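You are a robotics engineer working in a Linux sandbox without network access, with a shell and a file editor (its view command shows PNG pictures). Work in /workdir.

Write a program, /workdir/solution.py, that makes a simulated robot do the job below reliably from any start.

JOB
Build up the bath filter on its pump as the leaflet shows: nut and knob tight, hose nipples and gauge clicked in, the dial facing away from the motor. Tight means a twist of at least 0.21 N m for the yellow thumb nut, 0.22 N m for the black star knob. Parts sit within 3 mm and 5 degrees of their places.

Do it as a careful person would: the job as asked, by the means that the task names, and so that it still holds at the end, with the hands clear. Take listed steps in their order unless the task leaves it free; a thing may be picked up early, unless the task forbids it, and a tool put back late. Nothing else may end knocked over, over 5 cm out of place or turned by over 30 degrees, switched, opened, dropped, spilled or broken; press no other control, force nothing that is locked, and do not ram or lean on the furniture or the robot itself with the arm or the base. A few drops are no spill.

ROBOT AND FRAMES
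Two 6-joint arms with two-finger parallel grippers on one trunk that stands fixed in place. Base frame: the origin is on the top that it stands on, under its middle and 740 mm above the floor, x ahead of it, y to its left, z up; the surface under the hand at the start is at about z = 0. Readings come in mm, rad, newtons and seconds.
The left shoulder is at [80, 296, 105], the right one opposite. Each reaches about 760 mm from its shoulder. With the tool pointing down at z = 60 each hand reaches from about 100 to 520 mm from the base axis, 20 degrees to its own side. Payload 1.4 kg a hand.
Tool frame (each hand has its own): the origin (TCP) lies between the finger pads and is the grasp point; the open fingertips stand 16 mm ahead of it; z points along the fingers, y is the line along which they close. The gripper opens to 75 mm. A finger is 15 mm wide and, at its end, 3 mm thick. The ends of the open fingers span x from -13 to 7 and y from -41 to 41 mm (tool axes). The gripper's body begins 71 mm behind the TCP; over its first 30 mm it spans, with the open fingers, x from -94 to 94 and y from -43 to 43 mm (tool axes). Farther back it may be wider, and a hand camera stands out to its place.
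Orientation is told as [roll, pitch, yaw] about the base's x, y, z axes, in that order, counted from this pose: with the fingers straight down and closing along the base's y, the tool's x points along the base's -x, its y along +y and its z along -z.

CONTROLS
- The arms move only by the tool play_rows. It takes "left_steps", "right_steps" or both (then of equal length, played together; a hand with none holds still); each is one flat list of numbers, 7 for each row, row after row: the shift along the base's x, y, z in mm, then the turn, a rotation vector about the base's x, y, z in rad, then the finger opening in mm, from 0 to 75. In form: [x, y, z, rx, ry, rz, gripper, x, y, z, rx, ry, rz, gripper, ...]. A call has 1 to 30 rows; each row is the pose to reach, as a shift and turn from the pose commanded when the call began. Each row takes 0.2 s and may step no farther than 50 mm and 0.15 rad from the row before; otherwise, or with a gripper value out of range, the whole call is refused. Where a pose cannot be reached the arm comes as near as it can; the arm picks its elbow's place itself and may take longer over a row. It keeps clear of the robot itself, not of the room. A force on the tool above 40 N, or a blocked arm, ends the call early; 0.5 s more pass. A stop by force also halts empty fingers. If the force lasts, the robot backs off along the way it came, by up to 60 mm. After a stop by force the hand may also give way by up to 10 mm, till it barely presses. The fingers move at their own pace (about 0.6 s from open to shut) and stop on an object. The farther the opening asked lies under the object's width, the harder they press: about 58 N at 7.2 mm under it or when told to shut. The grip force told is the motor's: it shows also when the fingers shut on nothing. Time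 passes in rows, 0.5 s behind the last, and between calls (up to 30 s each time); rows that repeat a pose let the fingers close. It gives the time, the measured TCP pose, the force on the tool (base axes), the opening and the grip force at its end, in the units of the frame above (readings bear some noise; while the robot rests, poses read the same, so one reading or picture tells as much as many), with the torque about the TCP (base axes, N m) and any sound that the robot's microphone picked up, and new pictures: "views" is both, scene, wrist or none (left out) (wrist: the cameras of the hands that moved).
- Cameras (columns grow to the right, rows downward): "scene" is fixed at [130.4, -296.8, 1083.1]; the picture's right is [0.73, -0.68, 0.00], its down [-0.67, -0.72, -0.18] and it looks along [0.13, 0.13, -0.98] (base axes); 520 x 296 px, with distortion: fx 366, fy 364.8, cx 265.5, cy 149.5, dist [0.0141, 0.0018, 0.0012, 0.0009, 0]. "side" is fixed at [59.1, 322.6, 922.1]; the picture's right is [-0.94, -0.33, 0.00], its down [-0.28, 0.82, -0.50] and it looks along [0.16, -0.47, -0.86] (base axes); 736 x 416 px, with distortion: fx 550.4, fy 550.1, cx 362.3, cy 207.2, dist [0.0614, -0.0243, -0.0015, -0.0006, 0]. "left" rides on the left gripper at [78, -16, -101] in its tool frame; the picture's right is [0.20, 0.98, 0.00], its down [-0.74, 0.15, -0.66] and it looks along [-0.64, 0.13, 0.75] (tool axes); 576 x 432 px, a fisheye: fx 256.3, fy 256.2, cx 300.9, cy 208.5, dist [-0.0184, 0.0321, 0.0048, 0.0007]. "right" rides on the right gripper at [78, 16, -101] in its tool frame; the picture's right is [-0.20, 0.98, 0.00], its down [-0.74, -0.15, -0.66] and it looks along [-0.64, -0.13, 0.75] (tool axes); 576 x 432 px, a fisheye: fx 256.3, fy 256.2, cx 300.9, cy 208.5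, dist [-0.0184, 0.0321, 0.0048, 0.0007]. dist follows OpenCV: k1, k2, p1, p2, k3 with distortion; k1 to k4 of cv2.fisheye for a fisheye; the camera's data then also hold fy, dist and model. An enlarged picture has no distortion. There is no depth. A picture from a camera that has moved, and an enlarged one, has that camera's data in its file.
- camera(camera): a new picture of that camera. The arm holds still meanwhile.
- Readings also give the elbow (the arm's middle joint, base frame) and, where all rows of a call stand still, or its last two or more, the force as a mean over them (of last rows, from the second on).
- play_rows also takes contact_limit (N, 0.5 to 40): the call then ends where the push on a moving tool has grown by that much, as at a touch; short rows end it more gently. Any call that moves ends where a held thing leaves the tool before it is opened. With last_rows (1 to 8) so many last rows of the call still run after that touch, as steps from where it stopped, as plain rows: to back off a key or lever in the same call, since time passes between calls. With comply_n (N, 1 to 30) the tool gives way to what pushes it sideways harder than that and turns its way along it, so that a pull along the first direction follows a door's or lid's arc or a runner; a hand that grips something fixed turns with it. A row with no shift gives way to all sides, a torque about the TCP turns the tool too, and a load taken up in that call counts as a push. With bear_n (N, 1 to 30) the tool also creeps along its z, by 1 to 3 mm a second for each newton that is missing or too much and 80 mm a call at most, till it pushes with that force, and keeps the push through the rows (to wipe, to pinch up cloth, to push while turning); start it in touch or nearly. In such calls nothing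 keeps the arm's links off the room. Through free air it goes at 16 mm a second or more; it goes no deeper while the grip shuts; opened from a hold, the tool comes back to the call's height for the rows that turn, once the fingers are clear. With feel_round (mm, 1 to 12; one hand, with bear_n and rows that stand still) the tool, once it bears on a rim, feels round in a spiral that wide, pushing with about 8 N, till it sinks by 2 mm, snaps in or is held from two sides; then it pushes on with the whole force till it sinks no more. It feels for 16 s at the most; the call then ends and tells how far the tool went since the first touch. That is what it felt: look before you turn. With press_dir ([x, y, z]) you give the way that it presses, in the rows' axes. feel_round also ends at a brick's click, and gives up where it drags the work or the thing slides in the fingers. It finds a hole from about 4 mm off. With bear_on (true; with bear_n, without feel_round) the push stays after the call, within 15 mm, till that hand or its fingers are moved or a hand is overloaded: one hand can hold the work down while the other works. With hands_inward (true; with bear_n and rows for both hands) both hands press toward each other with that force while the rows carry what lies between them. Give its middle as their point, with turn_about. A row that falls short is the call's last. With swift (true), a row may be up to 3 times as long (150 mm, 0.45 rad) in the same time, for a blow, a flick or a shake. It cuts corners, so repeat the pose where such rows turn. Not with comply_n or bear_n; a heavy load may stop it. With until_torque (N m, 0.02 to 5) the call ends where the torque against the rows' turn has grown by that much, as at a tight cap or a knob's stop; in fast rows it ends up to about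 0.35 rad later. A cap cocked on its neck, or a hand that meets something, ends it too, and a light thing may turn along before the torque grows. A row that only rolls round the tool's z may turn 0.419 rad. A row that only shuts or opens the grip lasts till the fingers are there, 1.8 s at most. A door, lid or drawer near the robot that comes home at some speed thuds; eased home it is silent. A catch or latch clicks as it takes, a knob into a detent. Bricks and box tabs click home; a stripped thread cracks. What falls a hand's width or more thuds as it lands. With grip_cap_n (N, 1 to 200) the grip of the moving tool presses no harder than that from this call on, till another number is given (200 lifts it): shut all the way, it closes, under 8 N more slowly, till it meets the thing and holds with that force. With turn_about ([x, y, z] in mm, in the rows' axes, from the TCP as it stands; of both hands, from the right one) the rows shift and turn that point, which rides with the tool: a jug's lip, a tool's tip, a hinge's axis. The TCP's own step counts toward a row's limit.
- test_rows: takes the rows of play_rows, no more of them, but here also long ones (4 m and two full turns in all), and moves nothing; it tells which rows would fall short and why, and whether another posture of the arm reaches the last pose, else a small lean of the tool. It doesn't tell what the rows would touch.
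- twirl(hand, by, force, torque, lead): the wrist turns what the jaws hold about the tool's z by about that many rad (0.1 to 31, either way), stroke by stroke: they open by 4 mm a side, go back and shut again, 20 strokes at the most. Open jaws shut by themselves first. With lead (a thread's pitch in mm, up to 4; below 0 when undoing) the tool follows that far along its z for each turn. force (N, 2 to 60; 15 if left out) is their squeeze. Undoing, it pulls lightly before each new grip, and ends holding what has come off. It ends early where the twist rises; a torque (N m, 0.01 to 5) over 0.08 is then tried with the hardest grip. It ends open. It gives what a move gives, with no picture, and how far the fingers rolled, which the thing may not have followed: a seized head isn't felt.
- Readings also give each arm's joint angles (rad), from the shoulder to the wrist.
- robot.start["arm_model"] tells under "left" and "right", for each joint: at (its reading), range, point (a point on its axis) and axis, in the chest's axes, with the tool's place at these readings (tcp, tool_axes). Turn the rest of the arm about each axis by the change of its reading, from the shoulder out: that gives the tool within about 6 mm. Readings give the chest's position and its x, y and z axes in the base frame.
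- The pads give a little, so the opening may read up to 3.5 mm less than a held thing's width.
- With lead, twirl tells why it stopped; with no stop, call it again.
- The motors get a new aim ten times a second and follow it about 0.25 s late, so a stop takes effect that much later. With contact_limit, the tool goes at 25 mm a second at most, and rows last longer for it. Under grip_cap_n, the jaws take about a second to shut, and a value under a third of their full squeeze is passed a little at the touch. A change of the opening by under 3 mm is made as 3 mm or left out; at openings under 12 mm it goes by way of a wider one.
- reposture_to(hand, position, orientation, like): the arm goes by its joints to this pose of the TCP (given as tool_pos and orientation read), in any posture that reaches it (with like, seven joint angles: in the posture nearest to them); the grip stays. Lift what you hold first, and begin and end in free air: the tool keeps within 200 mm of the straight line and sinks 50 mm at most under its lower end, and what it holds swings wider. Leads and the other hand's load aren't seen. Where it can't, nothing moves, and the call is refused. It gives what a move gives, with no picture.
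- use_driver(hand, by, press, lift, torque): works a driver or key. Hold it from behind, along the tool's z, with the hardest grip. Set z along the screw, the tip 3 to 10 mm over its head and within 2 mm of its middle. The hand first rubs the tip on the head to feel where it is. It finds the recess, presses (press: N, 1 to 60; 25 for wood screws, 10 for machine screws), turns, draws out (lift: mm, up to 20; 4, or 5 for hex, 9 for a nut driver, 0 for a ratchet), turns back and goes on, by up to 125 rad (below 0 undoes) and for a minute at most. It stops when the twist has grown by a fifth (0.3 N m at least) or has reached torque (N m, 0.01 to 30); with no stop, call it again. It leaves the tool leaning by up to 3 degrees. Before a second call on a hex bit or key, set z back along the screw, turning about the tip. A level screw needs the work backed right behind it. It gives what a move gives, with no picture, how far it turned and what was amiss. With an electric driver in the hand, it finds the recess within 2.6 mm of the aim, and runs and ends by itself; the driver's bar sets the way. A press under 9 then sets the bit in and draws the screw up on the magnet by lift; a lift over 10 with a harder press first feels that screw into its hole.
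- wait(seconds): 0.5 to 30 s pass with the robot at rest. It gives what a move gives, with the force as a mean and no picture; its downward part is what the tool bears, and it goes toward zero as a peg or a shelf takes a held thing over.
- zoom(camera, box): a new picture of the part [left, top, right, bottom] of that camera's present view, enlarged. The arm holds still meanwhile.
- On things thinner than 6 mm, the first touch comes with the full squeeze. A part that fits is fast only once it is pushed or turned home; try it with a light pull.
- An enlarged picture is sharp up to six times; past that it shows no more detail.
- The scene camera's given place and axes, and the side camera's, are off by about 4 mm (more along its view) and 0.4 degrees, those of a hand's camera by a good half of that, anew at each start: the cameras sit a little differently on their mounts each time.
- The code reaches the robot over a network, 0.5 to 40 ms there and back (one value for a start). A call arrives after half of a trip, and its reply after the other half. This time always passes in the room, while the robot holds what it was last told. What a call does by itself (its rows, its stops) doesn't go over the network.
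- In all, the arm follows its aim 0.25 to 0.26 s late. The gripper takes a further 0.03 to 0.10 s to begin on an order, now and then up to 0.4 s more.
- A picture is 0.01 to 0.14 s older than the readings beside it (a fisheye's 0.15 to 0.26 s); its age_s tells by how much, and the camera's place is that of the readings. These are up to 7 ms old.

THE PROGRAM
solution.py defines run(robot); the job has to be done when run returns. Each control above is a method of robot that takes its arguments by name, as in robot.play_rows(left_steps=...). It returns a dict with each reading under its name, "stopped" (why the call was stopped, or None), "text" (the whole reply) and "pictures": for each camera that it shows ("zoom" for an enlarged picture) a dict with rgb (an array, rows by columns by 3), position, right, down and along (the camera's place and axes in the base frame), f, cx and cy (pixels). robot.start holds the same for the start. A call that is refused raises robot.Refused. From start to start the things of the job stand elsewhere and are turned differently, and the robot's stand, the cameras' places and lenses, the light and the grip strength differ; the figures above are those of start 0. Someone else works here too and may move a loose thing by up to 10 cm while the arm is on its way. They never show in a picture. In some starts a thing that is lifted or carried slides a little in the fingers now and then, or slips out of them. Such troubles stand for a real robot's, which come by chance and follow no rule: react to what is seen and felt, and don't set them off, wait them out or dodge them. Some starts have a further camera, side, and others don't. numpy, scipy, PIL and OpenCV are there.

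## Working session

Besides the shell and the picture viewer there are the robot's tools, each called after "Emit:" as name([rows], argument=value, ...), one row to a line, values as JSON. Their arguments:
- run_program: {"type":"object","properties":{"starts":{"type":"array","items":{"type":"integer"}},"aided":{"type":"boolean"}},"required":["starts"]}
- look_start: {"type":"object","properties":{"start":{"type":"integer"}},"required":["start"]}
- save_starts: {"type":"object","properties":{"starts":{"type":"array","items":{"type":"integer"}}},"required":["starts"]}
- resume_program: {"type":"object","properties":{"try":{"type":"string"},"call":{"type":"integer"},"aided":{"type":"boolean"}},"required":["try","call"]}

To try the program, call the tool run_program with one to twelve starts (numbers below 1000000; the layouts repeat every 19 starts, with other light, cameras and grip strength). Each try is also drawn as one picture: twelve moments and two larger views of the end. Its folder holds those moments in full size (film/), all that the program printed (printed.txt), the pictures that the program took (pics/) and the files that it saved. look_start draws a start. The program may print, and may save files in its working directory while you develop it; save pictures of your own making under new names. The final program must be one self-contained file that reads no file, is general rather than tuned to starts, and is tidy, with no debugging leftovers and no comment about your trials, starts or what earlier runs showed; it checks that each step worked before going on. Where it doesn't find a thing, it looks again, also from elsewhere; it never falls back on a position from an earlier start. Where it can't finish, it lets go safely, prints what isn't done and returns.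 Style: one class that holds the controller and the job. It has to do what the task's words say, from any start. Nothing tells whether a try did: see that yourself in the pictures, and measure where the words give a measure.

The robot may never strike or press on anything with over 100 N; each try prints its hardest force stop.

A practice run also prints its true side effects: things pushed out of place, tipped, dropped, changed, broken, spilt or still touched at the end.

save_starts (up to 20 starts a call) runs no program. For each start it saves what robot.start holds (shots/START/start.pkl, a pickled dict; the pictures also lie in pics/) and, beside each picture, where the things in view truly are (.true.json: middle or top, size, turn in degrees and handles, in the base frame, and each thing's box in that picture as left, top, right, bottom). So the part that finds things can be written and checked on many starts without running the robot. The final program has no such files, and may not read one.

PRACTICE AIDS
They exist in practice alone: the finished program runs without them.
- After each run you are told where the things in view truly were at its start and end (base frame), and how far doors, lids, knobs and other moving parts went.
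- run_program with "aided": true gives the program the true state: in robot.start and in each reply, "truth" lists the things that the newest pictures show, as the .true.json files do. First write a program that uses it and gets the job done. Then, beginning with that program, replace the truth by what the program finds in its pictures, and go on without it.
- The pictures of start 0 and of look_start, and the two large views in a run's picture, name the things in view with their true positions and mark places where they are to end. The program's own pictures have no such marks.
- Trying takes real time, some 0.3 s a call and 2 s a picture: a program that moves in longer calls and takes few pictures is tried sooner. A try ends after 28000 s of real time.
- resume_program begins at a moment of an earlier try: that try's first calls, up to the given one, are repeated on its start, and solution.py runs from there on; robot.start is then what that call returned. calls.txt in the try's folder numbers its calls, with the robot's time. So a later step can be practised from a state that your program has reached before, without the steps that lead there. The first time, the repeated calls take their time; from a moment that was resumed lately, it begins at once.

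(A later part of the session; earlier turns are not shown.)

```bash
cd /workdir; cat dev/p1_math.py dev/p2_vision.py
```

```text
"""Builds up the bath filter on its pump, as the leaflet shows.

Lengths are in mm and angles in rad. A pose is a 4 x 4 matrix in the base frame.
"""
from types import SimpleNamespace

import cv2
import numpy as np
from scipy import ndimage
from scipy.sparse.csgraph import dijkstra
from scipy.spatial.transform import Rotation

DEG = np.pi / 180
UP = np.array([0.0, 0.0, 1.0])
HANDS = ("left", "right")


# Poses

def rotation(vector):
    return Rotation.from_rotvec(vector).as_matrix()


def rotvec(matrix):
    return Rotation.from_matrix(matrix).as_rotvec()


def pose(place=(0, 0, 0), axes=np.eye(3)):
    result = np.eye(4)
    result[:3, :3], result[:3, 3] = axes, place
    return result


def flat_pose(x, y, z, yaw):
    return pose((x, y, z), rotation(UP * yaw))


def invert(frame):
    return pose(-frame[:3, :3].T @ frame[:3, 3], frame[:3, :3].T)


def carry(frame, points):
    return np.asarray(points, float) @ frame[:3, :3].T + frame[:3, 3]


def nudged(frame, step):
    """The frame shifted by step[:3] and turned about its own origin by step[3:]."""
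    return pose(frame[:3, 3] + step[:3], rotation(step[3:]) @ frame[:3, :3])


def shifted(frame, shift):
    return pose(frame[:3, 3] + shift, frame[:3, :3])


def swung(frame, about, turn):
    """The frame turned by a rotation vector about a point."""
    spin = rotation(turn)
    return pose(about + spin @ (frame[:3, 3] - about), spin @ frame[:3, :3])


def step_between(start, end):
    return np.r_[end[:3, 3] - start[:3, 3], rotvec(end[:3, :3] @ start[:3, :3].T)]


def lever(arm):
    """Maps a small step of a body to the step of its point that lies `arm` away."""
    result = np.eye(6)
    result[:3, 3:] = np.cross(np.eye(3), arm).T
    return result


def both(axes):
    return np.kron(np.eye(2), axes)


def unit(vector):
    return vector / (np.linalg.norm(vector, axis=-1, keepdims=True) + 1e-12)


def bearing(vector):
    return np.arctan2(vector[1], vector[0])


def heading(yaw):
    return np.array([np.cos(yaw), np.sin(yaw), 0.0])


def wrapped(angle, period=2 * np.pi):
    return (angle + period / 2) % period - period / 2


def tool_axes(yaw, lean):
    """Fingers closing level, leaning from straight down toward the heading `yaw`."""
    return rotation(UP * yaw) @ rotation([0, -lean, 0]) @ np.diag([-1.0, 1.0, -1.0])


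# The arm: swing, shoulder, elbow, wrist pitch, wrist yaw and roll

SHOULDER = (20.0, 105.0)
UPPER_ARM = 264.0
FOREARM = (245.0, 60.0)
WRIST_LINK = 74.05
WRIST_TO_TCP = np.array([44.07, 0.0, 166.3])
LEVEL_TOOL = np.array([[0.0, 0, 1], [0, 1, 0], [-1, 0, 0]])
JOINT_RANGE = np.array([[-2.58, 2.58], [-1.535, 2.05], [0.04, 3.05], [-1.535, 1.535],
                        [-1.535, 1.535], [-2.055, 2.055]])


def forward(foot, joints):
    """The tool's pose, and a point on each joint's axis with that axis."""
    swing, shoulder, elbow, pitch, yaw, roll = joints
    out, side = heading(swing), heading(swing + np.pi / 2)
    slope = shoulder + elbow - np.pi / 2
    points = [foot, foot + SHOULDER[0] * out + SHOULDER[1] * UP]
    points.append(points[1] + UPPER_ARM * (np.sin(shoulder) * out + np.cos(shoulder) * UP))
    points.append(points[2] + FOREARM[0] * (np.cos(slope) * out - np.sin(slope) * UP)
                  + FOREARM[1] * (np.sin(slope) * out + np.cos(slope) * UP))
    ahead = np.cos(slope + pitch) * out - np.sin(slope + pitch) * UP
    above = np.sin(slope + pitch) * out + np.cos(slope + pitch) * UP
    wrist = points[3] + WRIST_LINK * ahead
    along = np.cos(yaw) * ahead - np.sin(yaw) * side
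    across = np.sin(yaw) * ahead + np.cos(yaw) * side
    axes = np.array([np.sin(roll) * across - np.cos(roll) * above,
                     np.cos(roll) * across + np.sin(roll) * above, along]).T
    return (pose(wrist + axes @ WRIST_TO_TCP, axes), np.array(points + [wrist, wrist]),
            np.array([UP, side, side, side, -above, along]))


def inverse(foot, tool):
    """The joint angles for a pose of the tool; None beyond the arm's length."""
    wrist = tool[:3, 3] - tool[:3, :3] @ WRIST_TO_TCP - foot
    swing = bearing(wrist)
    out, side = heading(swing), heading(swing + np.pi / 2)
    along = tool[:3, 2]
    dip = np.arctan2(-along[2], along @ out)
    yaw = -np.arcsin(np.clip(along @ side, -1, 1))
    above = np.sin(dip) * out + np.cos(dip) * UP
    roll = np.arctan2(tool[:3, 1] @ above, -tool[:3, 0] @ above)
    reach = wrist @ out - SHOULDER[0] - WRIST_LINK * np.cos(dip)
    rise = wrist[2] - SHOULDER[1] + WRIST_LINK * np.sin(dip)
    forearm = np.hypot(*FOREARM)
    cosine = (reach ** 2 + rise ** 2 - UPPER_ARM ** 2 - forearm ** 2) / (2 * UPPER_ARM * forearm)
    if abs(cosine) > 0.995:
        return None
    bend = np.arccos(cosine)
    shoulder = np.arctan2(reach, rise) - np.arctan2(forearm * np.sin(bend), UPPER_ARM + forearm * cosine)
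    elbow = bend + np.arctan2(FOREARM[1], FOREARM[0])
    return np.array([swing, shoulder, elbow, dip - (shoulder + elbow - np.pi / 2), yaw, roll])


def joint_room(joints):
    """How far the joints stay from their limits; below 0 where the pose is out of reach."""
    if joints is None:
        return -1.0
    return min((joints - JOINT_RANGE[:, 0]).min(), (JOINT_RANGE[:, 1] - joints).min())


def joint_errors(foot, joints):
    """Maps an arm's unknowns (six zero errors, three gives under weight) to joint errors."""
    tool, points, axes = forward(foot, joints)
    centres = np.array([points[1:3].mean(0), points[2:4].mean(0), points[4], points[4] + 70 * tool[:3, 2]])
    weights = np.array([15.0, 10.0, 8.0, 7.0])
    result = np.c_[np.eye(6), np.zeros((6, 3))]
    for k in range(3):
        arms = np.cross(centres[k:] - points[k + 1], -UP) @ axes[k + 1]
        result[k + 1, 6 + k] = weights[k:] @ arms / 1000
    return result


def jacobian(foot, joints, point):
    _, points, axes = forward(foot, joints)
    return np.vstack([np.cross(axes, point - points).T, axes.T])


# Cameras

def camera_pose(picture):
    u, _, vt = np.linalg.svd(np.array([picture["right"], picture["down"], picture["along"]], float).T)
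    return pose(picture["position"], u @ vt)


def project(lens, camera, points):
    """Pixels of points in the base frame; points behind the camera land far outside."""
    x, y, z = carry(invert(camera), np.atleast_2d(points)).T
    if lens.get("model") == "fisheye":
        radius = np.hypot(x, y) + 1e-9
        angle = np.arctan2(radius, z)
        gain = angle * np.polyval(np.r_[lens["dist"][::-1], 1], np.minimum(angle, 1.4) ** 2) / radius
        x, y = x * gain, y * gain
    else:
        x, y = np.clip([x, y] / np.maximum(z, 1.0), -8, 8)
        if lens.get("model") == "radial":
            k1, k2, p1, p2, k3 = lens["dist"]
            r2 = np.minimum(x * x + y * y, 1.5)
            gain = 1 + k1 * r2 + k2 * r2 ** 2 + k3 * r2 ** 3
            x, y = (x * gain + 2 * p1 * x * y + p2 * (r2 + 2 * x * x),
                    y * gain + 2 * p2 * x * y + p1 * (r2 + 2 * y * y))
    return np.c_[lens["f"] * x + lens["cx"], lens.get("fy", lens["f"]) * y + lens["cy"]]


def sample(image, pixels):
    pixels = np.asarray(pixels, np.float32)
    grid = pixels if pixels.ndim == 3 else pixels[None]
    values = cv2.remap(image, grid[..., 0], grid[..., 1], cv2.INTER_LINEAR, borderMode=cv2.BORDER_REPLICATE)
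    return values if pixels.ndim == 3 else values[0]


def within(image, pixels, margin=2):
    limit = np.array(image.shape[1::-1]) - 1 - margin
    return ((pixels >= margin) & (pixels <= limit)).all(-1)


def tones(rgb, blur=1.0):
    """Log brightness and two log colour ratios: edges in them hardly depend on the light."""
    r, g, b = np.log(cv2.GaussianBlur(rgb.astype(np.float32), (0, 0), blur) + 20).transpose(2, 0, 1)
    return np.dstack([(r + g + b) / 3, 1.2 * (r - b), 1.2 * (g - (r + b) / 2)])


# Shapes. A piece is a turned profile of (height, radius), with a bore of the same form or with lobes.

def piece(profile, frame=np.eye(4), bore=(), lobes=0, depth=0.0, clear=False):
    return SimpleNamespace(profile=np.array(profile, float), frame=frame, bore=np.array(bore, float),
                           lobes=lobes, depth=depth, clear=clear)


def bevelled(low, high, radius, bevel):
    return [(low, radius - bevel), (low + abs(bevel), radius), (high - abs(bevel), radius), (high, radius - bevel)]


def ring(centre, radius, count, lobes=0, depth=0.0):
    """Points of a level ring with their tangents."""
    angle = (np.arange(count) + 0.5) * 2 * np.pi / count
    curve = [(radius + depth * np.cos(lobes * a))[:, None] * np.c_[np.cos(a), np.sin(a), 0 * a]
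             for a in (angle, angle + 1e-3)]
    return np.c_[curve[0] + centre, unit(curve[1] - curve[0])]


def line(start, end, count):
    start, end = np.array(start, float), np.array(end, float)
    share = (np.arange(count)[:, None] + 0.5) / count
    return np.c_[start + share * (end - start), np.tile(unit(end - start), (count, 1))]


def moved_edges(frame, edges):
    return np.c_[carry(frame, edges[:, :3]), edges[:, 3:] @ frame[:3, :3].T]


def inside(pieces, points):
    result = np.zeros(points.shape[:-1], bool)
    for part in pieces:
        if not part.clear:
            x, y, z = np.moveaxis(carry(invert(part.frame), points), -1, 0)
            wall = np.interp(z, *part.profile.T) + part.depth * np.cos(part.lobes * np.arctan2(y, x))
            radius = np.hypot(x, y)
            hole = np.interp(z, *part.bore.T) + 0.05 if len(part.bore) else -1
            result |= ((z > part.profile[0, 0] + 0.05) & (z < part.profile[-1, 0] - 0.05)
                       & (radius < wall - 0.05) & (radius > hole))
    return result


def outline(pieces, eye):
    """The edges of a shape that are seen from `eye`, all in the shape's frame."""
    edges = []
    for part in pieces:
        own = []
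        seen_from = carry(invert(part.frame), eye)
        for height, radius in part.profile:
            own.append(ring(UP * height, radius, int(16 + 2 * radius), part.lobes, part.depth))
        own += [ring(UP * height, radius, int(16 + 2 * radius)) for height, radius in part.bore]
        for (low, r0), (high, r1) in zip(part.profile[:-1], part.profile[1:]):
            if high - low > 2.5 and not part.lobes:
                taper = (r1 - r0) / (high - low)
                cosine = (r0 + taper * (seen_from[2] - low)) / (np.hypot(*seen_from[:2]) + 1e-9)
                if abs(cosine) < 0.95:
                    for sign in (-1, 1):
                        out = heading(bearing(seen_from) + sign * np.arccos(cosine))
                        own.append(line(r0 * out + low * UP, r1 * out + high * UP, int(2 + (high - low) / 2)))
        edges.append(moved_edges(part.frame, np.vstack(own)))
    edges = np.vstack(edges)
    sight = unit(eye - edges[:, :3])
    rays = edges[:, None, :3] + sight[:, None] * np.geomspace(0.4, 70, 26)[:, None]
    return edges[~inside(pieces, rays).any(1)]


def hull_points(pieces):
    """Points that span each piece."""
    return [carry(part.frame, np.vstack([ring(UP * height, radius + part.depth, 16)[:, :3]
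                                         for height, radius in part.profile])) for part in pieces]


# Fitting a shape to the edges in a picture

def cover(view, solids, margin=1.5):
    """Marks as hidden what the convex solids (points in the base frame) cover in the view."""
    for points in solids:
        depth = carry(invert(view.camera), points)[:, 2]
        if depth.max() < 5:
            continue
        pixels = project(view.lens, view.camera, points[depth >= 5])
        hull = cv2.convexHull(np.round(pixels).astype(np.int32))
        cv2.fillConvexPoly(view.hidden, hull, 1)
        width = 2 * margin * view.lens["f"] / max(np.median(depth), 60)
        cv2.polylines(view.hidden, [hull], True, 1, int(width + 2))


def seen_edges(view, edges_of, frame):
    """A shape's visible edge points: in the base frame, as pixels, and their normals there."""
    edges = moved_edges(frame, edges_of(carry(invert(frame), view.camera[:3, 3])))
    pixels = project(view.lens, view.camera, edges[:, :3])
    along = unit(project(view.lens, view.camera, edges[:, :3] + 0.05 * edges[:, 3:]) - pixels)
    keep = within(view.hidden, pixels, 4) & (sample(view.hidden, pixels) == 0)
    return edges[keep, :3], pixels[keep], np.c_[along[:, 1], -along[:, 0]][keep]


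def nearest_edges(view, pixels, normals, reach):
    """How far along each normal the best edge lies, and how distinct it is (0 to 1)."""
    steps = np.arange(-reach - 2, reach + 2.01, max(0.5, reach / 14))
    along = np.c_[-normals[:, 1], normals[:, 0]]
    scan = pixels[:, None] + steps[:, None] * normals[:, None]
    profile = sum(sample(view.tones, scan + side * along[:, None]) for side in (-2, 0, 2)) / 3
    slope = np.linalg.norm(np.gradient(profile, steps, axis=1), axis=2)
    peak = (slope >= np.roll(slope, 1, 1)) & (slope >= np.roll(slope, -1, 1))
    merit = peak * np.minimum(slope, 0.03 + 0.3 * slope) * np.exp(-0.5 * (steps / (0.7 * reach + 0.5)) ** 2)
    best = merit[:, 1:-1].argmax(1) + 1
    before, top, after = (slope[np.arange(len(best)), best + k] for k in (-1, 0, 1))
    fine = np.clip(0.5 * (before - after) / np.minimum(before - 2 * top + after, -1e-9), -1, 1)
    return steps[best] + fine * (steps[1] - steps[0]), np.clip(top / view.grain - 1, 0, 2) / 2


def best_shift(view, pixels, normals, reach):
    """The shift in pixels at which most of the edge points fall on edges that run their way."""
    stride = max(1.0, reach / 24)
    if stride not in view.slopes:
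        smooth = cv2.GaussianBlur(view.tones, (0, 0), 0.7 * stride)
        dy, dx = np.gradient(smooth, axis=(0, 1))
        view.slopes[stride] = np.dstack([(dx * dx).sum(2), (dx * dy).sum(2), (dy * dy).sum(2)]) * (1 + stride ** 2 / 2)
    span = np.arange(-reach, reach + 0.01, stride)
    shifts = np.stack(np.meshgrid(span, span), -1).reshape(-1, 2)
    pick = np.linspace(0, len(pixels) - 1, min(len(pixels), 140)).astype(int)
    xx, xy, yy = np.moveaxis(sample(view.slopes[stride], shifts[:, None] + pixels[pick]), -1, 0)
    nx, ny = normals[pick].T
    across = xx * nx * nx + 2 * xy * nx * ny + yy * ny * ny
    merit = np.maximum(2 * across - xx - yy, 0)
    merit = (merit / (merit + 0.03 ** 2)).mean(1) * (1 - 0.1 * (shifts ** 2).sum(1) / reach ** 2)
    return shifts[merit.argmax()], merit.max()


def fit(view, edges_of, guess, spread, search=0.0, reach=2.5):
    """Fits a shape's pose to a view, from a guess with a 6 x 6 covariance.

    It first slides the outline by up to `search` mm and then follows edges within `reach` mm.
    """
    scale = view.lens["f"] / np.linalg.norm(guess[:3, 3] - view.camera[:3, 3])
    prior = np.linalg.inv(spread)
    result = SimpleNamespace(pose=guess, step=np.zeros(6), spread=spread, support=0.0, count=0, surprise=0.0)
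    ranges = np.maximum(np.geomspace(reach, 0.4, 6) * scale, 1.5)
    for turn, span in enumerate(np.r_[[2.0] * bool(search), ranges]):
        points, pixels, normals = seen_edges(view, edges_of, result.pose)
        if len(points) < 15:
            result.support = 0.0
            return result
        if search and turn == 0:
            offset = normals @ best_shift(view, pixels, normals, np.ceil(search * scale))[0]
            distinct = np.ones(len(points))
        else:
            offset, distinct = nearest_edges(view, pixels, normals, span)
        target = (pixels * normals).sum(1) + offset
        local = carry(invert(result.pose), points)
        noise = max(0.4, 0.08 * scale) * np.sqrt(max(len(points) / 40, 1))
        for again in range(3):
            points = carry(result.pose, local)
            miss = (project(view.lens, view.camera, points) * normals).sum(1) - target
            pull = np.stack([(project(view.lens, view.camera, points + 0.01 * axis) * normals).sum(1)
                             - target - miss for axis in np.eye(3)], 1) / 0.01
            slopes = np.c_[pull, np.cross(points - result.pose[:3, 3], pull)]
            width = np.inf if search and turn == 0 else max(span / (2 + again), 0.6)
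            weight = distinct / (1 + (miss / width) ** 2) ** 2 / noise ** 2
            if search and turn == 0:
                weight = weight / 25
            information = slopes.T @ (weight[:, None] * slopes) + prior
            result.step = result.step - np.linalg.solve(information, slopes.T @ (weight * miss) + prior @ result.step)
            result.pose = nudged(guess, result.step)
    result.spread = np.linalg.inv(information)
    result.count = len(points)
    result.support = float(np.mean(distinct * (np.abs(miss) < max(0.9, 0.25 * scale))))
    result.surprise = float(np.sqrt(result.step @ prior @ result.step))
    return result


def make_view(picture, camera):
    shades = tones(picture["rgb"])
    grain = np.median(np.linalg.norm(np.diff(shades, axis=1), axis=2))
    return SimpleNamespace(lens=picture, camera=camera, tones=shades, grain=float(np.clip(grain, 0.004, 0.012)),
                           hidden=np.zeros(shades.shape[:2], np.uint8), slopes={})
```

```bash
cd /workdir; cat dev/p3_shapes.py dev/p4_kinds.py
```

```text
# The parts stand upright as they are fitted, with the foot at the origin.

PLUG = piece([(0, 3.7), (1.4, 5.05), (15.4, 5.05)])
SHAPES = {
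    "disc": [piece(bevelled(0, 8.05, 23, 0.55), bore=bevelled(0, 8.05, 6.47, -0.85))],
    "nut": [piece(bevelled(0, 13.9, 15.8, 0.55), bore=bevelled(0, 13.9, 6.35, -0.85))],
    "sleeve": [piece([(0, 29.6), (80, 29.6)], bore=[(0, 27), (80, 27)], clear=True)],
    "lid": [piece([(0, 26), (4, 26)], bore=[(0, 4.5)]), piece([(4, 29.5), (12.6, 29.5), (14, 28.1)], bore=[(14, 4.5)])],
    "knob": [piece([(0, 9), (17.5, 9)]), piece([(17.5, 17.5), (29, 17.5)], lobes=6, depth=1.55)],
    "nipple": [PLUG, piece([(15.4, 9.7), (29.4, 9.7)]), piece([(29.4, 4.6), (34, 4.6)]),
               piece([(34, 6.1), (41, 4.8)]), piece([(41, 6.1), (48, 4.8)]), piece([(48, 6.1), (54, 4.6)])],
    "gauge": [PLUG, piece([(15.4, 7.6), (28, 7.6)]),
              piece([(0, 20), (20, 20)], pose((-10, 0, 46.9), rotation([0, np.pi / 2, 0])))],
}

# The pump's frame has its origin under the rod, x toward the motor and y toward the two rings.

DECK = 50.0
ROD = [piece([(56, 6), (104, 6)]), piece([(104, 5.9), (119, 5.9)]), piece([(119, 5), (121.5, 5)]),
       piece([(121.5, 3.8), (138, 3.8)]), piece([(138, 3.9), (152.5, 3.9)])]
ROD_TOP = 152.5
PORTS = {"red nipple": (21, 60), "blue nipple": (-21, 60), "gauge": (0, -61.9)}
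DECK_CORNERS = [(-42.9, -85.8, DECK), (42.9, -85.8, DECK), (42.9, 82, DECK), (-42.9, 82, DECK)]
DECK_EDGES = np.vstack([ring((*port, DECK), 5.07, 20) for port in PORTS.values()]
                       + [ring((side, 60, DECK + 0.15), 12.8, 40) for side in (-21, 21)]
                       + [line(DECK_CORNERS[k - 1], DECK_CORNERS[k], 30) for k in range(4)])


# The hand, in its tool frame

def finger_corners(side, opening):
    """The tip, the outer near edge, the inner near edge's end and the inner far edge."""
    corners = np.array([(7, -0.1, 16), (7, 2.85, 16), (7, 7.65, -10.9), (7, 19.85, -40), (7, 2.6, -40),
                        (-4.8, -0.1, 16), (-36.1, 1.15, -20)])
    return (corners + (0, opening / 2, 0)) * (1, side, 1)


def finger_edges(opening):
    spans = ((0, 1, 3), (1, 2, 20), (2, 3, 14), (5, 0, 8), (5, 6, 20))
    return np.vstack([line(*finger_corners(side, opening)[[a, b]], count)
                      for side in (-1, 1) for a, b, count in spans])


def hand_hulls(opening):
    """Convex solids that together hide what the hand hides."""
    hulls = [np.array([(x, y, z) for x in (-94, 8) for y in (-60, 0, 60) for z in (-58, -90)])]
    for side in (-1, 1):
        corners = finger_corners(side, opening)
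        base = (np.array([(7, 2, -60), (7, 26, -60), (-94, 2, -56), (-94, 20, -56)]) + (0, opening / 2, 0))
        hulls += [corners[[0, 1, 2, 4, 5, 6]], np.vstack([corners[[2, 3, 4, 6]], base * (1, side, 1)])]
    return hulls


def hand_probes(opening, camera):
    """Balls (x, y, z, radius) that fill the hand. The fingertips may come nearer to things."""
    probes = []
    for z, far, thick, radius in ((16, -4.8, 2.9, -5), (8, -12, 4.3, -5), (0, -19, 5.7, -4.5), (-10, -27, 7.5, -4),
                                  (-22, -38, 12, -3), (-36, -55, 18, -2), (-52, -92, 23, 0)):
        for x in np.linspace(far, 7, int(2 + (7 - far) / 11)):
            probes += [(x, side * (opening / 2 + y), z, radius) for side in (-1, 1) for y in (0, thick)]
    probes += [(x, y, -79, 7) for x in np.linspace(-86, 0, 9) for y in np.linspace(-36, 36, 7)]
    probes += [(-44, 0, -115, 32), (-44, 0, -170, 38), (*(camera + (7, 0, -8)), 20)]
    probes += [(*point, 9) for point in np.linspace((-10, 0, -123), camera + (0, 0, -12), 7)]
    return np.array(probes, float)


def link_probes(points):
    """Balls that fill the upper arm, the forearm and the wrist, from the joints' points."""
    spans = ((1, 2, 6, 48), (2, 3, 6, 45), (3, 4, 2, 42))
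    return np.vstack([np.c_[np.linspace(points[a], points[b], count + 1)[1:], np.full(count, radius)]
                      for a, b, count, radius in spans])


def shape_probes(kind):
    points = np.vstack(hull_points(SHAPES[kind]))
    return np.c_[points, np.full(len(points), -6.0)]


# Solids that the arms keep clear of: boxes whose upright edges may be rounded

def block(frame, low, high, rounding=0.0):
    low, high = np.array(low, float), np.array(high, float)
    return invert(frame @ pose((low + high) / 2)), (high - low) / 2, rounding


def post(frame, radius, low, high):
    return block(frame, (-radius, -radius, low), (radius, radius, high), radius)


def shape_solids(kind, frame, margin=0.0):
    pieces = SHAPES[kind][:2] + [piece([(29, 6), (54, 6)])] if kind == "nipple" else SHAPES[kind]
    return [post(frame @ part.frame, part.profile[:, 1].max() + part.depth + margin,
                 part.profile[0, 0] - margin, part.profile[-1, 0] + margin) for part in pieces]


def packed(solids):
    return tuple(np.array(column) for column in zip(*solids))


def gaps(solids, probes):
    """The least gap between the balls and each of the packed solids."""
    frames, halves, roundings = solids
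    local = np.abs(frames[:, :3, :3] @ probes[:, :3].T + frames[:, :3, 3:]) - halves[..., None]
    x, y, z = local[:, 0] + roundings[:, None], local[:, 1] + roundings[:, None], local[:, 2]
    side = np.hypot(np.maximum(x, 0), np.maximum(y, 0)) + np.minimum(np.maximum(x, y), 0) - roundings[:, None]
    gap = np.hypot(np.maximum(side, 0), np.maximum(z, 0)) + np.minimum(np.maximum(side, z), 0)
    return (gap - probes[:, 3]).min(1)


def pump_solids(pump):
    motor = pump @ pose((0, 0, 30), rotation([0, np.pi / 2, 0]))
    return [block(pump, (-43, -86, -9), (43, 82, DECK)), post(motor, 30, 43, 123),
            block(pump, (-12, -104, -9), (12, 100, 8)), post(pump, 26, 0, 56),
            post(pump, 6, 0, 121), post(pump, 4, 0, ROD_TOP)]


def bench_solids(pump):
    """The bench, the walls behind and beside it and what stands at the next work place."""
    return [block(np.eye(4), (-2000, -2000, -500), (2000, 2000, 0)),
            block(pump, (400, -2000, -500), (900, 2000, 2000)), block(pump, (-2000, 638, -500), (2000, 900, 2000)),
            block(pump, (-90, -385, -9), (80, -325, 26)), block(pump, (-90, -900, -9), (95, -465, 45)),
            block(pump, (160, -1000, -9), (400, -500, 275))]


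def stand_solids(feet):
    solids = [post(np.eye(4), 54, -9, 110), post(np.eye(4), 30, 0, 1000)]
    for foot in feet.values():
        solids += [block(pose(foot), (-37, -102, -9), (37, 102, 22)), post(pose(foot), 55, 0, 150)]
    return solids


def leaflet_solids(frame):
    """Its frame stands on the middle of the sheet's lower edge, with x pointing behind the sheet."""
    return [block(frame @ pose(axes=rotation([0, LEAFLET_LEAN, 0])), (-2, -213, -20), (60, 213, 285)),
            block(frame, (95, -213, -9), (200, 213, 268))]


LEAFLET_LEAN = 20 * DEG


# By kind of part: its breadth between the fingers, the height of its middle, the radius that holds it

BREADTH = {"disc": 46, "nut": 30, "sleeve": 59, "lid": 59, "knob": 34, "nipple": 19, "gauge": 40}
MIDDLE = {"disc": 4, "nut": 7, "sleeve": 40, "lid": 7, "knob": 20, "nipple": 27, "gauge": 36}
SIZE = {"disc": 26, "nut": 19, "sleeve": 52, "lid": 33, "knob": 25, "nipple": 29, "gauge": 38}
SUPPORT = dict.fromkeys(SIZE, 0.25)
HEIGHT = {"disc": 8, "nut": 14, "sleeve": 80, "lid": 14, "knob": 29, "nipple": 20, "gauge": 20}
HOLD = {"disc": 1.2, "nut": 3.0, "sleeve": 45, "lid": 4.5, "knob": 14}
SQUEEZE = {"disc": 25, "nut": 25, "sleeve": 20, "lid": 25, "knob": 25, "nipple": 40, "gauge": 40}
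LEANS = {"disc": (15, 22, 30), "nut": (15, 22, 30), "sleeve": (30, 38), "lid": (18, 25, 32), "knob": (20, 27, 34)}


def grasp_on(kind, frame, yaw, lean):
    """The tool's pose that grips an upright part by its rim."""
    axes, across = tool_axes(yaw, lean), 1 + 4 * lean
    rise = max((7 - across) * np.sin(lean), (-4.8 - across) * np.sin(lean))
    return pose(frame[:3, 3] + UP * (HOLD[kind] + rise) - axes @ (across, 0, 16), axes)


def gape(kind):
    return min(BREADTH[kind] + 18, OPEN)
```

```bash
cd /workdir; cat dev/p5_builder.py dev/p6_job.py
```

```text
class Unfinished(Exception):
    """A step that could not be done."""


class Part:
    def __init__(self, name, kind, frame):
        self.name, self.kind, self.pose, self.grip, self.fitted = name, kind, frame, None, False


STEPS = ("blue grid", "white disc", "blue grid", "carbon disc", "blue grid", "steel plate", "nut", "sleeve",
         "lid", "knob", "gauge", "blue nipple", "red nipple")
CLEAR = 5.5
OPEN = 75.0
LOOK_NOISE = np.diag([0.7, 0.7, 0.7, 0.0025, 0.0025, 0.0025]) ** 2


class Builder:
    """Controls the two arms and does the job."""

    def __init__(self, robot):
        self.robot = robot
        self.state = {key: value for key, value in robot.start.items() if key != "pictures"}
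        self.lens = {name: {key: value for key, value in picture.items() if key != "rgb"} | {
            "size": picture["rgb"].shape[1::-1]} for name, picture in robot.start["pictures"].items()}
        self.foot = {hand: np.r_[robot.start["arm_model"][hand]["point"][0][:2], 0.0] for hand in HANDS}
        self.mount = {hand: invert(self.reading(hand)) @ camera_pose(self.lens[hand]) for hand in HANDS}
        self.opening = dict.fromkeys(HANDS, OPEN)
        self.load = dict.fromkeys(HANDS)
        # Unknowns of each arm (nine of its joints, six of its camera), then the pump's place and turn.
        arm = [0.022] * 6 + [0.0012, 0.002, 0.008] + [2.2] * 3 + [0.005] * 3
        self.errors = np.zeros(33)
        self.doubt = np.diag(np.square(arm + arm + [8, 8, 0.03]))
        self.pump = None
        self.leaflet = None
        self.worker = None
        self.parts = []
        self.heard = ""

    # Where the arms truly are

    def reading(self, hand):
        axes = Rotation.from_euler("xyz", self.state[hand + "_orientation"]).as_matrix()
        return pose(self.state[hand + "_tool_pos"], axes @ np.diag([-1.0, 1.0, -1.0]))

    @staticmethod
    def unknowns(hand):
        return 15 * HANDS.index(hand) + np.arange(15)

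    def joint_error(self, hand, joints):
        return joint_errors(self.foot[hand], joints) @ self.errors[self.unknowns(hand)[:9]]

    def joints(self, hand):
        read = inverse(self.foot[hand], self.reading(hand))
        return read + self.joint_error(hand, read)

    def tool(self, hand):
        return forward(self.foot[hand], self.joints(hand))[0]

    def as_read(self, hand, tool):
        joints = inverse(self.foot[hand], tool)
        if joints is None:
            raise Unfinished("a pose is out of reach")
        read = joints - self.joint_error(hand, joints)
        return forward(self.foot[hand], joints - self.joint_error(hand, read))[0]

    def eye(self, hand):
        """The hand's camera in its tool frame."""
        return nudged(self.mount[hand], self.errors[self.unknowns(hand)[9:]])

    def camera(self, hand):
        return self.tool(hand) @ self.eye(hand)

    def width(self, hand):
        return self.state[hand + "_grip_width"]

    # Moving

    def call(self, control, **arguments):
        reply = getattr(self.robot, control)(**arguments)
        self.state.update({key: value for key, value in reply.items() if key != "pictures"})
        self.heard += reply.get("sound") or ""
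        return reply

    def play(self, hand, poses, opening=None, pace=45.0, spin=0.14, still=0, **options):
        """Goes through the poses in straight lines. Gives why it was stopped, or None."""
        if opening is not None:
            self.opening[hand] = float(np.clip(opening, 0, OPEN))
        start, rows = self.reading(hand), []
        targets = [self.as_read(hand, tool) for tool in poses]
        while targets:
            last = rows[-1] if rows else np.zeros(6)
            step = step_between(start, targets[0]) - last
            count = int(np.ceil(max(np.linalg.norm(step[:3]) / pace, np.linalg.norm(step[3:]) / spin, 0.5)))
            rows.append(last + step / count)
            if count == 1:
                targets.pop(0)
            if not targets:
                rows += rows[-1:] * min(still, 30 - len(rows))
            if not targets or len(rows) == 30 or np.linalg.norm(rows[-1][3:]) > 2.4:
                steps = np.c_[rows, np.full(len(rows), self.opening[hand])].ravel().tolist()
                stopped = self.call("play_rows", **{hand + "_steps": steps}, **options)["stopped"]
                if stopped:
                    return stopped
                start, rows = nudged(start, rows[-1]), []
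        return None

    def settle(self, hand, tool, within_mm=0.6, tries=3, **options):
        """Goes straight to a pose and takes out what the soft joints leave."""
        for _ in range(tries):
            stopped = self.play(hand, [tool], still=2, **options)
            miss = step_between(self.tool(hand), tool)
            if stopped or np.linalg.norm(miss[:3]) + 40 * np.linalg.norm(miss[3:]) < within_mm:
                break
        return stopped

    def grip(self, hand, opening, **options):
        rows = 2 + int(abs(opening - self.width(hand)) / 25) + 4 * (opening < self.width(hand))
        return self.play(hand, [self.tool(hand)], opening, still=rows, **options)

    # Keeping clear

    def solids(self, hand, but=None):
        """All that this hand has to keep clear of."""
        solids = stand_solids(self.foot)
        if self.pump is not None:
            solids += bench_solids(self.pump) + pump_solids(self.pump)
        if self.leaflet is not None:
            solids += leaflet_solids(self.leaflet)
        for part in self.parts:
            if part is not but and part.pose is not None and part not in self.load.values():
                solids += shape_solids(part.kind, part.pose, 0 if part.fitted else 3)
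        other = HANDS[hand == "left"]
        tool, points, _ = forward(self.foot[other], self.joints(other))
        balls = np.vstack([link_probes(points), np.c_[carry(tool, [(-10, 0, -15), (-44, 0, -90), (60, 0, -110)]),
                                                     [55, 75, 45]]])
        return packed(solids + [post(pose(ball[:3]), ball[3], -ball[3], ball[3]) for ball in balls])

    def probes(self, hand, opening, kind=None, grip=None):
        probes = hand_probes(opening, self.mount[hand][:3, 3])
        if kind is None:
            return probes
        load = shape_probes(kind)
        return np.vstack([probes, np.c_[carry(grip, load[:, :3]), load[:, 3]]])

    def clearances(self, hand, joints, probes, solids):
        """The gaps between the arm and each solid, and last between its hand and its own upper arm."""
        tool, points, _ = forward(self.foot[hand], joints)
        balls = np.c_[carry(tool, probes[:, :3]), probes[:, 3]]
        links = link_probes(points)
        own = np.linalg.norm(balls[:, None, :3] - links[:4, :3], axis=2) - balls[:, 3:] - links[:4, 3]
        return np.r_[gaps(solids, np.vstack([balls, links[3:]])), own.min()]

    def awkward(self, hand, tools, probes, solids):
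        """What speaks against a run of poses; infinite where one is out of reach or touches something."""
        cost = 0.0
        for tool in tools:
            joints = inverse(self.foot[hand], tool)
            room = -1 if joints is None else joint_room(joints - self.joint_error(hand, joints))
            if room < 0.04:
                return np.inf
            clear = self.clearances(hand, joints, probes, solids)
            if clear.min() < CLEAR:
                return np.inf
            cost = max(cost, (np.maximum(22 - clear, 0) ** 2).sum() / 100 + (max(0.3 - room, 0) / 0.12) ** 2
                       + (max(joints[2] - 2.55, 0) / 0.3) ** 2 + (max(0.9 - joints[2], 0) / 0.15) ** 2)
        return cost

    def lifts(self, hand, joints):
        """Raised postures near the given one."""
        tool = forward(self.foot[hand], joints)[0]
        away = tool[:3, 3] - self.foot[hand]
        yaw, reach = bearing(tool[:3, 1]) - np.pi / 2, np.hypot(*away[:2])
        lean = np.arctan2(tool[:3, 2] @ heading(yaw), -tool[2, 2])
        poses = [shifted(tool, UP * rise) for rise in (40, 90, 150)]
        poses += [pose(tool[:3, 3] + UP * rise, tool_axes(yaw, lean + more))
                  for rise, more in ((90, 0.35), (170, 0.6))]
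        poses += [pose(self.foot[hand] + heading(bearing(away)) * np.clip(reach, 250, far) + UP * height,
                       tool_axes(bearing(away), tilt * DEG))
                  for far, height, tilt in ((400, 215, 30), (270, 215, 30), (400, 290, 50), (280, 330, 55))]
        postures = [inverse(self.foot[hand], each) for each in poses]
        return [each for each in postures if joint_room(each) > 0.08]

    def route(self, hand, goal, probes, solids, margin):
        """Joint angles along a way to the goal that keeps the margin, or None."""
        start = self.joints(hand)
        nodes = [start, goal] + self.lifts(hand, start) + self.lifts(hand, goal)
        places = np.array([forward(self.foot[hand], node)[0][:3, 3] for node in nodes])
        ends = [self.clearances(hand, node, probes, solids) for node in nodes[:2]]
        lengths = 1.5 + np.maximum(np.abs(np.array(nodes)[:, None] - nodes).max(2) / 0.12,
                                   np.linalg.norm(places[:, None] - places, axis=2) / 40)
        known = {}

        def passable(a, b):
            for joints in np.linspace(nodes[a], nodes[b], int(2.5 * lengths[a, b])):
                from_ends = np.linalg.norm(forward(self.foot[hand], joints)[0][:3, 3] - places[:2], axis=1)
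                wanted = np.minimum(margin, np.minimum(*(end - 2 + margin * way / 120
                                                         for end, way in zip(ends, from_ends))))
                if (self.clearances(hand, joints, probes, solids) < wanted).any():
                    return False
            return True

        while True:
            total, before = dijkstra(lengths, indices=0, return_predecessors=True)
            if not np.isfinite(total[1]):
                return None
            way = [1]
            while way[0]:
                way.insert(0, before[way[0]])
            for a, b in zip(way, way[1:]):
                if not known.setdefault((a, b), (a, b) in known or passable(a, b)):
                    lengths[a, b] = lengths[b, a] = np.inf
                    break
            else:
                return np.vstack([np.linspace(nodes[a], nodes[b], int(lengths[a, b]) + 1)[1:]
                                  for a, b in zip(way, way[1:])])

    def travel(self, hand, tool, opening=None):
        """Takes the hand to a pose in free air, round what is in the way."""
        load = self.load[hand]
        widest = max(self.width(hand), opening or 0)
        probes = self.probes(hand, widest, *((load.kind, load.grip) if load else ()))
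        for _ in range(3):
            ways = (self.route(hand, inverse(self.foot[hand], tool), probes, self.solids(hand), margin)
                    for margin in (24, 15, 8))
            way = next((way for way in ways if way is not None), None)
            if way is None:
                raise Unfinished(f"there is no clear way for the {hand} arm")
            stopped = self.play(hand, [forward(self.foot[hand], joints)[0] for joints in way], opening, still=2)
            miss = step_between(self.tool(hand), tool)
            if not stopped and np.linalg.norm(miss[:3]) < 25 and np.linalg.norm(miss[3:]) < 0.15:
                if np.linalg.norm(miss[:3]) > 3:
                    self.settle(hand, tool, 2)
                return
            if load and not self.holds(hand):
                return
        raise Unfinished(f"the {hand} arm is held up: {stopped}")

    def holds(self, hand):
        return self.width(hand) > BREADTH[self.load[hand].kind] - 7

    # Looking

    def look(self, hand, centre, radius):
        """An enlarged picture of a ball of space, with what the hand hides marked."""
        lens, camera = self.lens[hand], self.camera(hand)
        pixel = project(lens, camera, centre)[0]
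        half = max(lens["f"] * np.arctan2(radius, np.linalg.norm(centre - camera[:3, 3])), 40)
        half = min(half, lens["size"][1] / 2)
        pixel = np.clip(pixel, half, np.array(lens["size"]) - half)
        picture = self.call("zoom", camera=hand, box=np.r_[pixel - half, pixel + half].tolist())["pictures"]["zoom"]
        view = make_view(picture, self.camera(hand) @ invert(self.reading(hand) @ self.mount[hand])
                         @ camera_pose(picture))
        view.hand, view.tool, view.eye = hand, self.tool(hand), self.camera(hand)
        return view

    def hide(self, view, but=None):
        """Marks what the hand, its load and the nearer parts hide of the thing `but`."""
        view.hidden[:] = 0
        cover(view, [carry(view.tool, hull) for hull in hand_hulls(self.width(view.hand))])
        for part in self.parts:
            frame = view.tool @ part.grip if part is self.load[view.hand] else part.pose
            if part is not but and frame is not None and part.kind != "sleeve":
                if but is None and (part.fitted or part is self.load[view.hand]) or (
                        but is not None and frame[2, 3] > (but.pose[2, 3] + 5)):
                    cover(view, [carry(frame, hull) for hull in hull_points(SHAPES[part.kind])])

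    def slopes(self, hand, point):
        """How a thing at this point seems to move with each unknown of the arm that looks at it."""
        joints = self.joints(hand)
        slopes = np.zeros((6, len(self.errors)))
        slopes[:, self.unknowns(hand)] = -np.c_[
            jacobian(self.foot[hand], joints, point) @ joint_errors(self.foot[hand], joints),
            lever(point - self.camera(hand)[:3, 3]) @ both(self.tool(hand)[:3, :3])]
        return slopes

    def learn(self, slopes, spread, found):
        """Takes a fit into the unknowns (a Kalman update)."""
        gain = self.doubt @ slopes.T @ np.linalg.inv(spread)
        self.errors += gain @ found.step
        self.doubt -= gain @ (spread - found.spread) @ gain.T
        if self.pump is not None:
            moved = nudged(self.pump, np.r_[self.errors[30:32], 0, 0, 0, self.errors[32]])
            for part in self.parts:
                if part.fitted:
                    part.pose = moved @ invert(self.pump) @ part.pose
            self.pump, self.errors[30:] = moved, 0

    def see_fingers(self, hand):
        """Finds how the camera sits on the hand, from the open fingers."""
        for _ in range(2):
            view = self.look(hand, carry(self.tool(hand), (0, 0, -5)), 62)
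            view.camera = invert(view.tool) @ view.camera
            slopes = np.zeros((6, len(self.errors)))
            slopes[:, self.unknowns(hand)[9:]] = -lever(-self.eye(hand)[:3, 3])
            spread = slopes @ self.doubt @ slopes.T + np.diag([0.3] * 3 + [0.004] * 3) ** 2
            found = fit(view, lambda eye: finger_edges(self.width(hand)), np.eye(4), spread, search=7)
            if found.support > 0.45 and found.surprise < 5:
                self.learn(slopes, spread, found)
                return True
        return False

    def pump_edges(self, eye):
        edges = DECK_EDGES
        rays = edges[:, None, :3] + unit(eye - edges[:, :3])[:, None] * np.arange(3, 200, 3.0)[:, None]
        tower = [piece([(DECK, 7.5), (ROD_TOP + 2, 7.5)])]
        if any(part.fitted and part.kind == "sleeve" for part in self.parts):
            tower = [piece([(DECK, 31), (134, 31)])]
        return edges[~inside(tower, rays).any(1)]

    def see_pump(self, hand):
        """The pump's pose as this hand sees it from where it is, or None."""
        view = self.look(hand, carry(self.pump, (0, 0, DECK)), 115)
        self.hide(view)
        slopes = self.slopes(hand, self.pump[:3, 3])
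        slopes[[0, 1, 5], [30, 31, 32]] = 1
        spread = slopes @ self.doubt @ slopes.T + LOOK_NOISE
        doubt = np.sqrt(np.trace(spread[:3, :3]))
        found = fit(view, self.pump_edges, self.pump, spread, search=4 + 2 * doubt, reach=min(2 + doubt / 3, 6))
        if found.support < 0.5 or found.count < 50 or found.surprise > 9:
            return None
        self.learn(slopes, spread, found)
        return self.camera(hand) @ invert(view.eye) @ found.pose

    def see_loose(self, hand, part, doubt):
        """Finds a part on the bench near where it is thought to be."""
        kind = part.kind
        middle = carry(part.pose, UP * MIDDLE[kind])
        slopes = self.slopes(hand, part.pose[:3, 3])
        spread = slopes @ self.doubt @ slopes.T + LOOK_NOISE
        search = 2 * doubt + 2 * np.sqrt(np.trace(spread[:3, :3]))
        view = self.look(hand, middle, SIZE[kind] + search)
        self.hide(view, part)
        turning = lever(part.pose[:3, 3] - middle)[:, 5]
        spread += np.diag([doubt, doubt, 0, 0, 0, 0]) ** 2 * 4 + np.outer(turning, turning) * 0.15 ** 2
        if kind in ("nipple", "gauge"):
            rolling = np.r_[0, 0, 0, part.pose[:3, 2]] * (0.02 if kind == "gauge" else 0.001)
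            spread += np.outer(rolling, rolling)
        turns = {"knob": (0, 15, 30, 45), "nipple": (0, -12, 12), "gauge": (0, -12, 12)}.get(kind, (0,))
        fits = [fit(view, lambda eye: outline(SHAPES[kind], eye), swung(part.pose, middle, UP * turn * DEG),
                    spread, search) for turn in (turns if doubt > 3 else turns[:1])]
        found = max(fits, key=lambda each: each.support)
        if found.support < SUPPORT[kind] or found.surprise > 6:
            return False
        self.learn(slopes, spread, found)
        part.pose = self.camera(hand) @ invert(view.eye) @ found.pose
        return True

    def see_load(self, hand):
        """Finds how the part sits in the fingers."""
        part = self.load[hand]
        part.pose = self.tool(hand) @ part.grip
        view = self.look(hand, carry(part.pose, UP * MIDDLE[part.kind]), SIZE[part.kind] + 10)
        self.hide(view, part)
        view.camera = invert(view.tool) @ view.camera
        for slide, pivot in ((1.0, 0.03), (4.0, 0.15)):
            spread = np.diag([slide, 0.6, slide, 0.012, pivot, 0.012]) ** 2
            spread = lever(part.grip[:3, 3] - (2, 0, 10)) @ spread @ lever(part.grip[:3, 3] - (2, 0, 10)).T
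            found = fit(view, lambda eye: outline(SHAPES[part.kind], eye), part.grip, spread, search=3 * slide)
            if found.support > SUPPORT[part.kind] and found.surprise < 5:
                part.grip = found.pose
                return True
        return False

    # Fetching

    def best_yaw(self, hand, place, poses_at, probes, solids, span=120):
        """The heading of the hand at which the poses are easiest, with their cost."""
        outward = bearing(place - self.foot[hand])
        turns = np.arange(-span, span + 1, 12) * DEG
        costs = [self.awkward(hand, poses_at(outward + turn), probes, solids) + 0.5 * turn ** 2 for turn in turns]
        return min(costs), outward + turns[np.argmin(costs)]

    def plan_grasp(self, hand, part, frame, lean):
        kind = part.kind

        def poses(yaw):
            grasp = grasp_on(kind, frame, yaw, lean)
            return [grasp, shifted(grasp, UP * (HEIGHT[kind] - HOLD[kind] + 25))]

        return self.best_yaw(hand, frame[:3, 3], poses, self.probes(hand, gape(kind)), self.solids(hand, part))

    def pick(self, hand, part, yaw, lean):
        """Grips a part that lies on the bench and lifts it."""
        kind = part.kind
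        over = HEIGHT[kind] - HOLD[kind]
        self.travel(hand, shifted(grasp_on(kind, part.pose, yaw, lean), UP * (over + 25)), gape(kind))
        if not self.see_loose(hand, part, 6):
            return False
        self.settle(hand, shifted(grasp_on(kind, part.pose, yaw, lean), UP * (over + 4)), 1.5)
        if not self.see_loose(hand, part, 1):
            return False
        self.settle(hand, grasp_on(kind, part.pose, yaw, lean), 1.0, pace=15)
        self.grip(hand, 0, grip_cap_n=SQUEEZE[kind])
        part.grip = invert(self.tool(hand)) @ part.pose
        part.grip[1, 3] = 0
        self.load[hand] = part
        self.play(hand, [shifted(self.tool(hand), UP * 25)], pace=15, still=1)
        return self.holds(hand) and self.see_load(hand)
```

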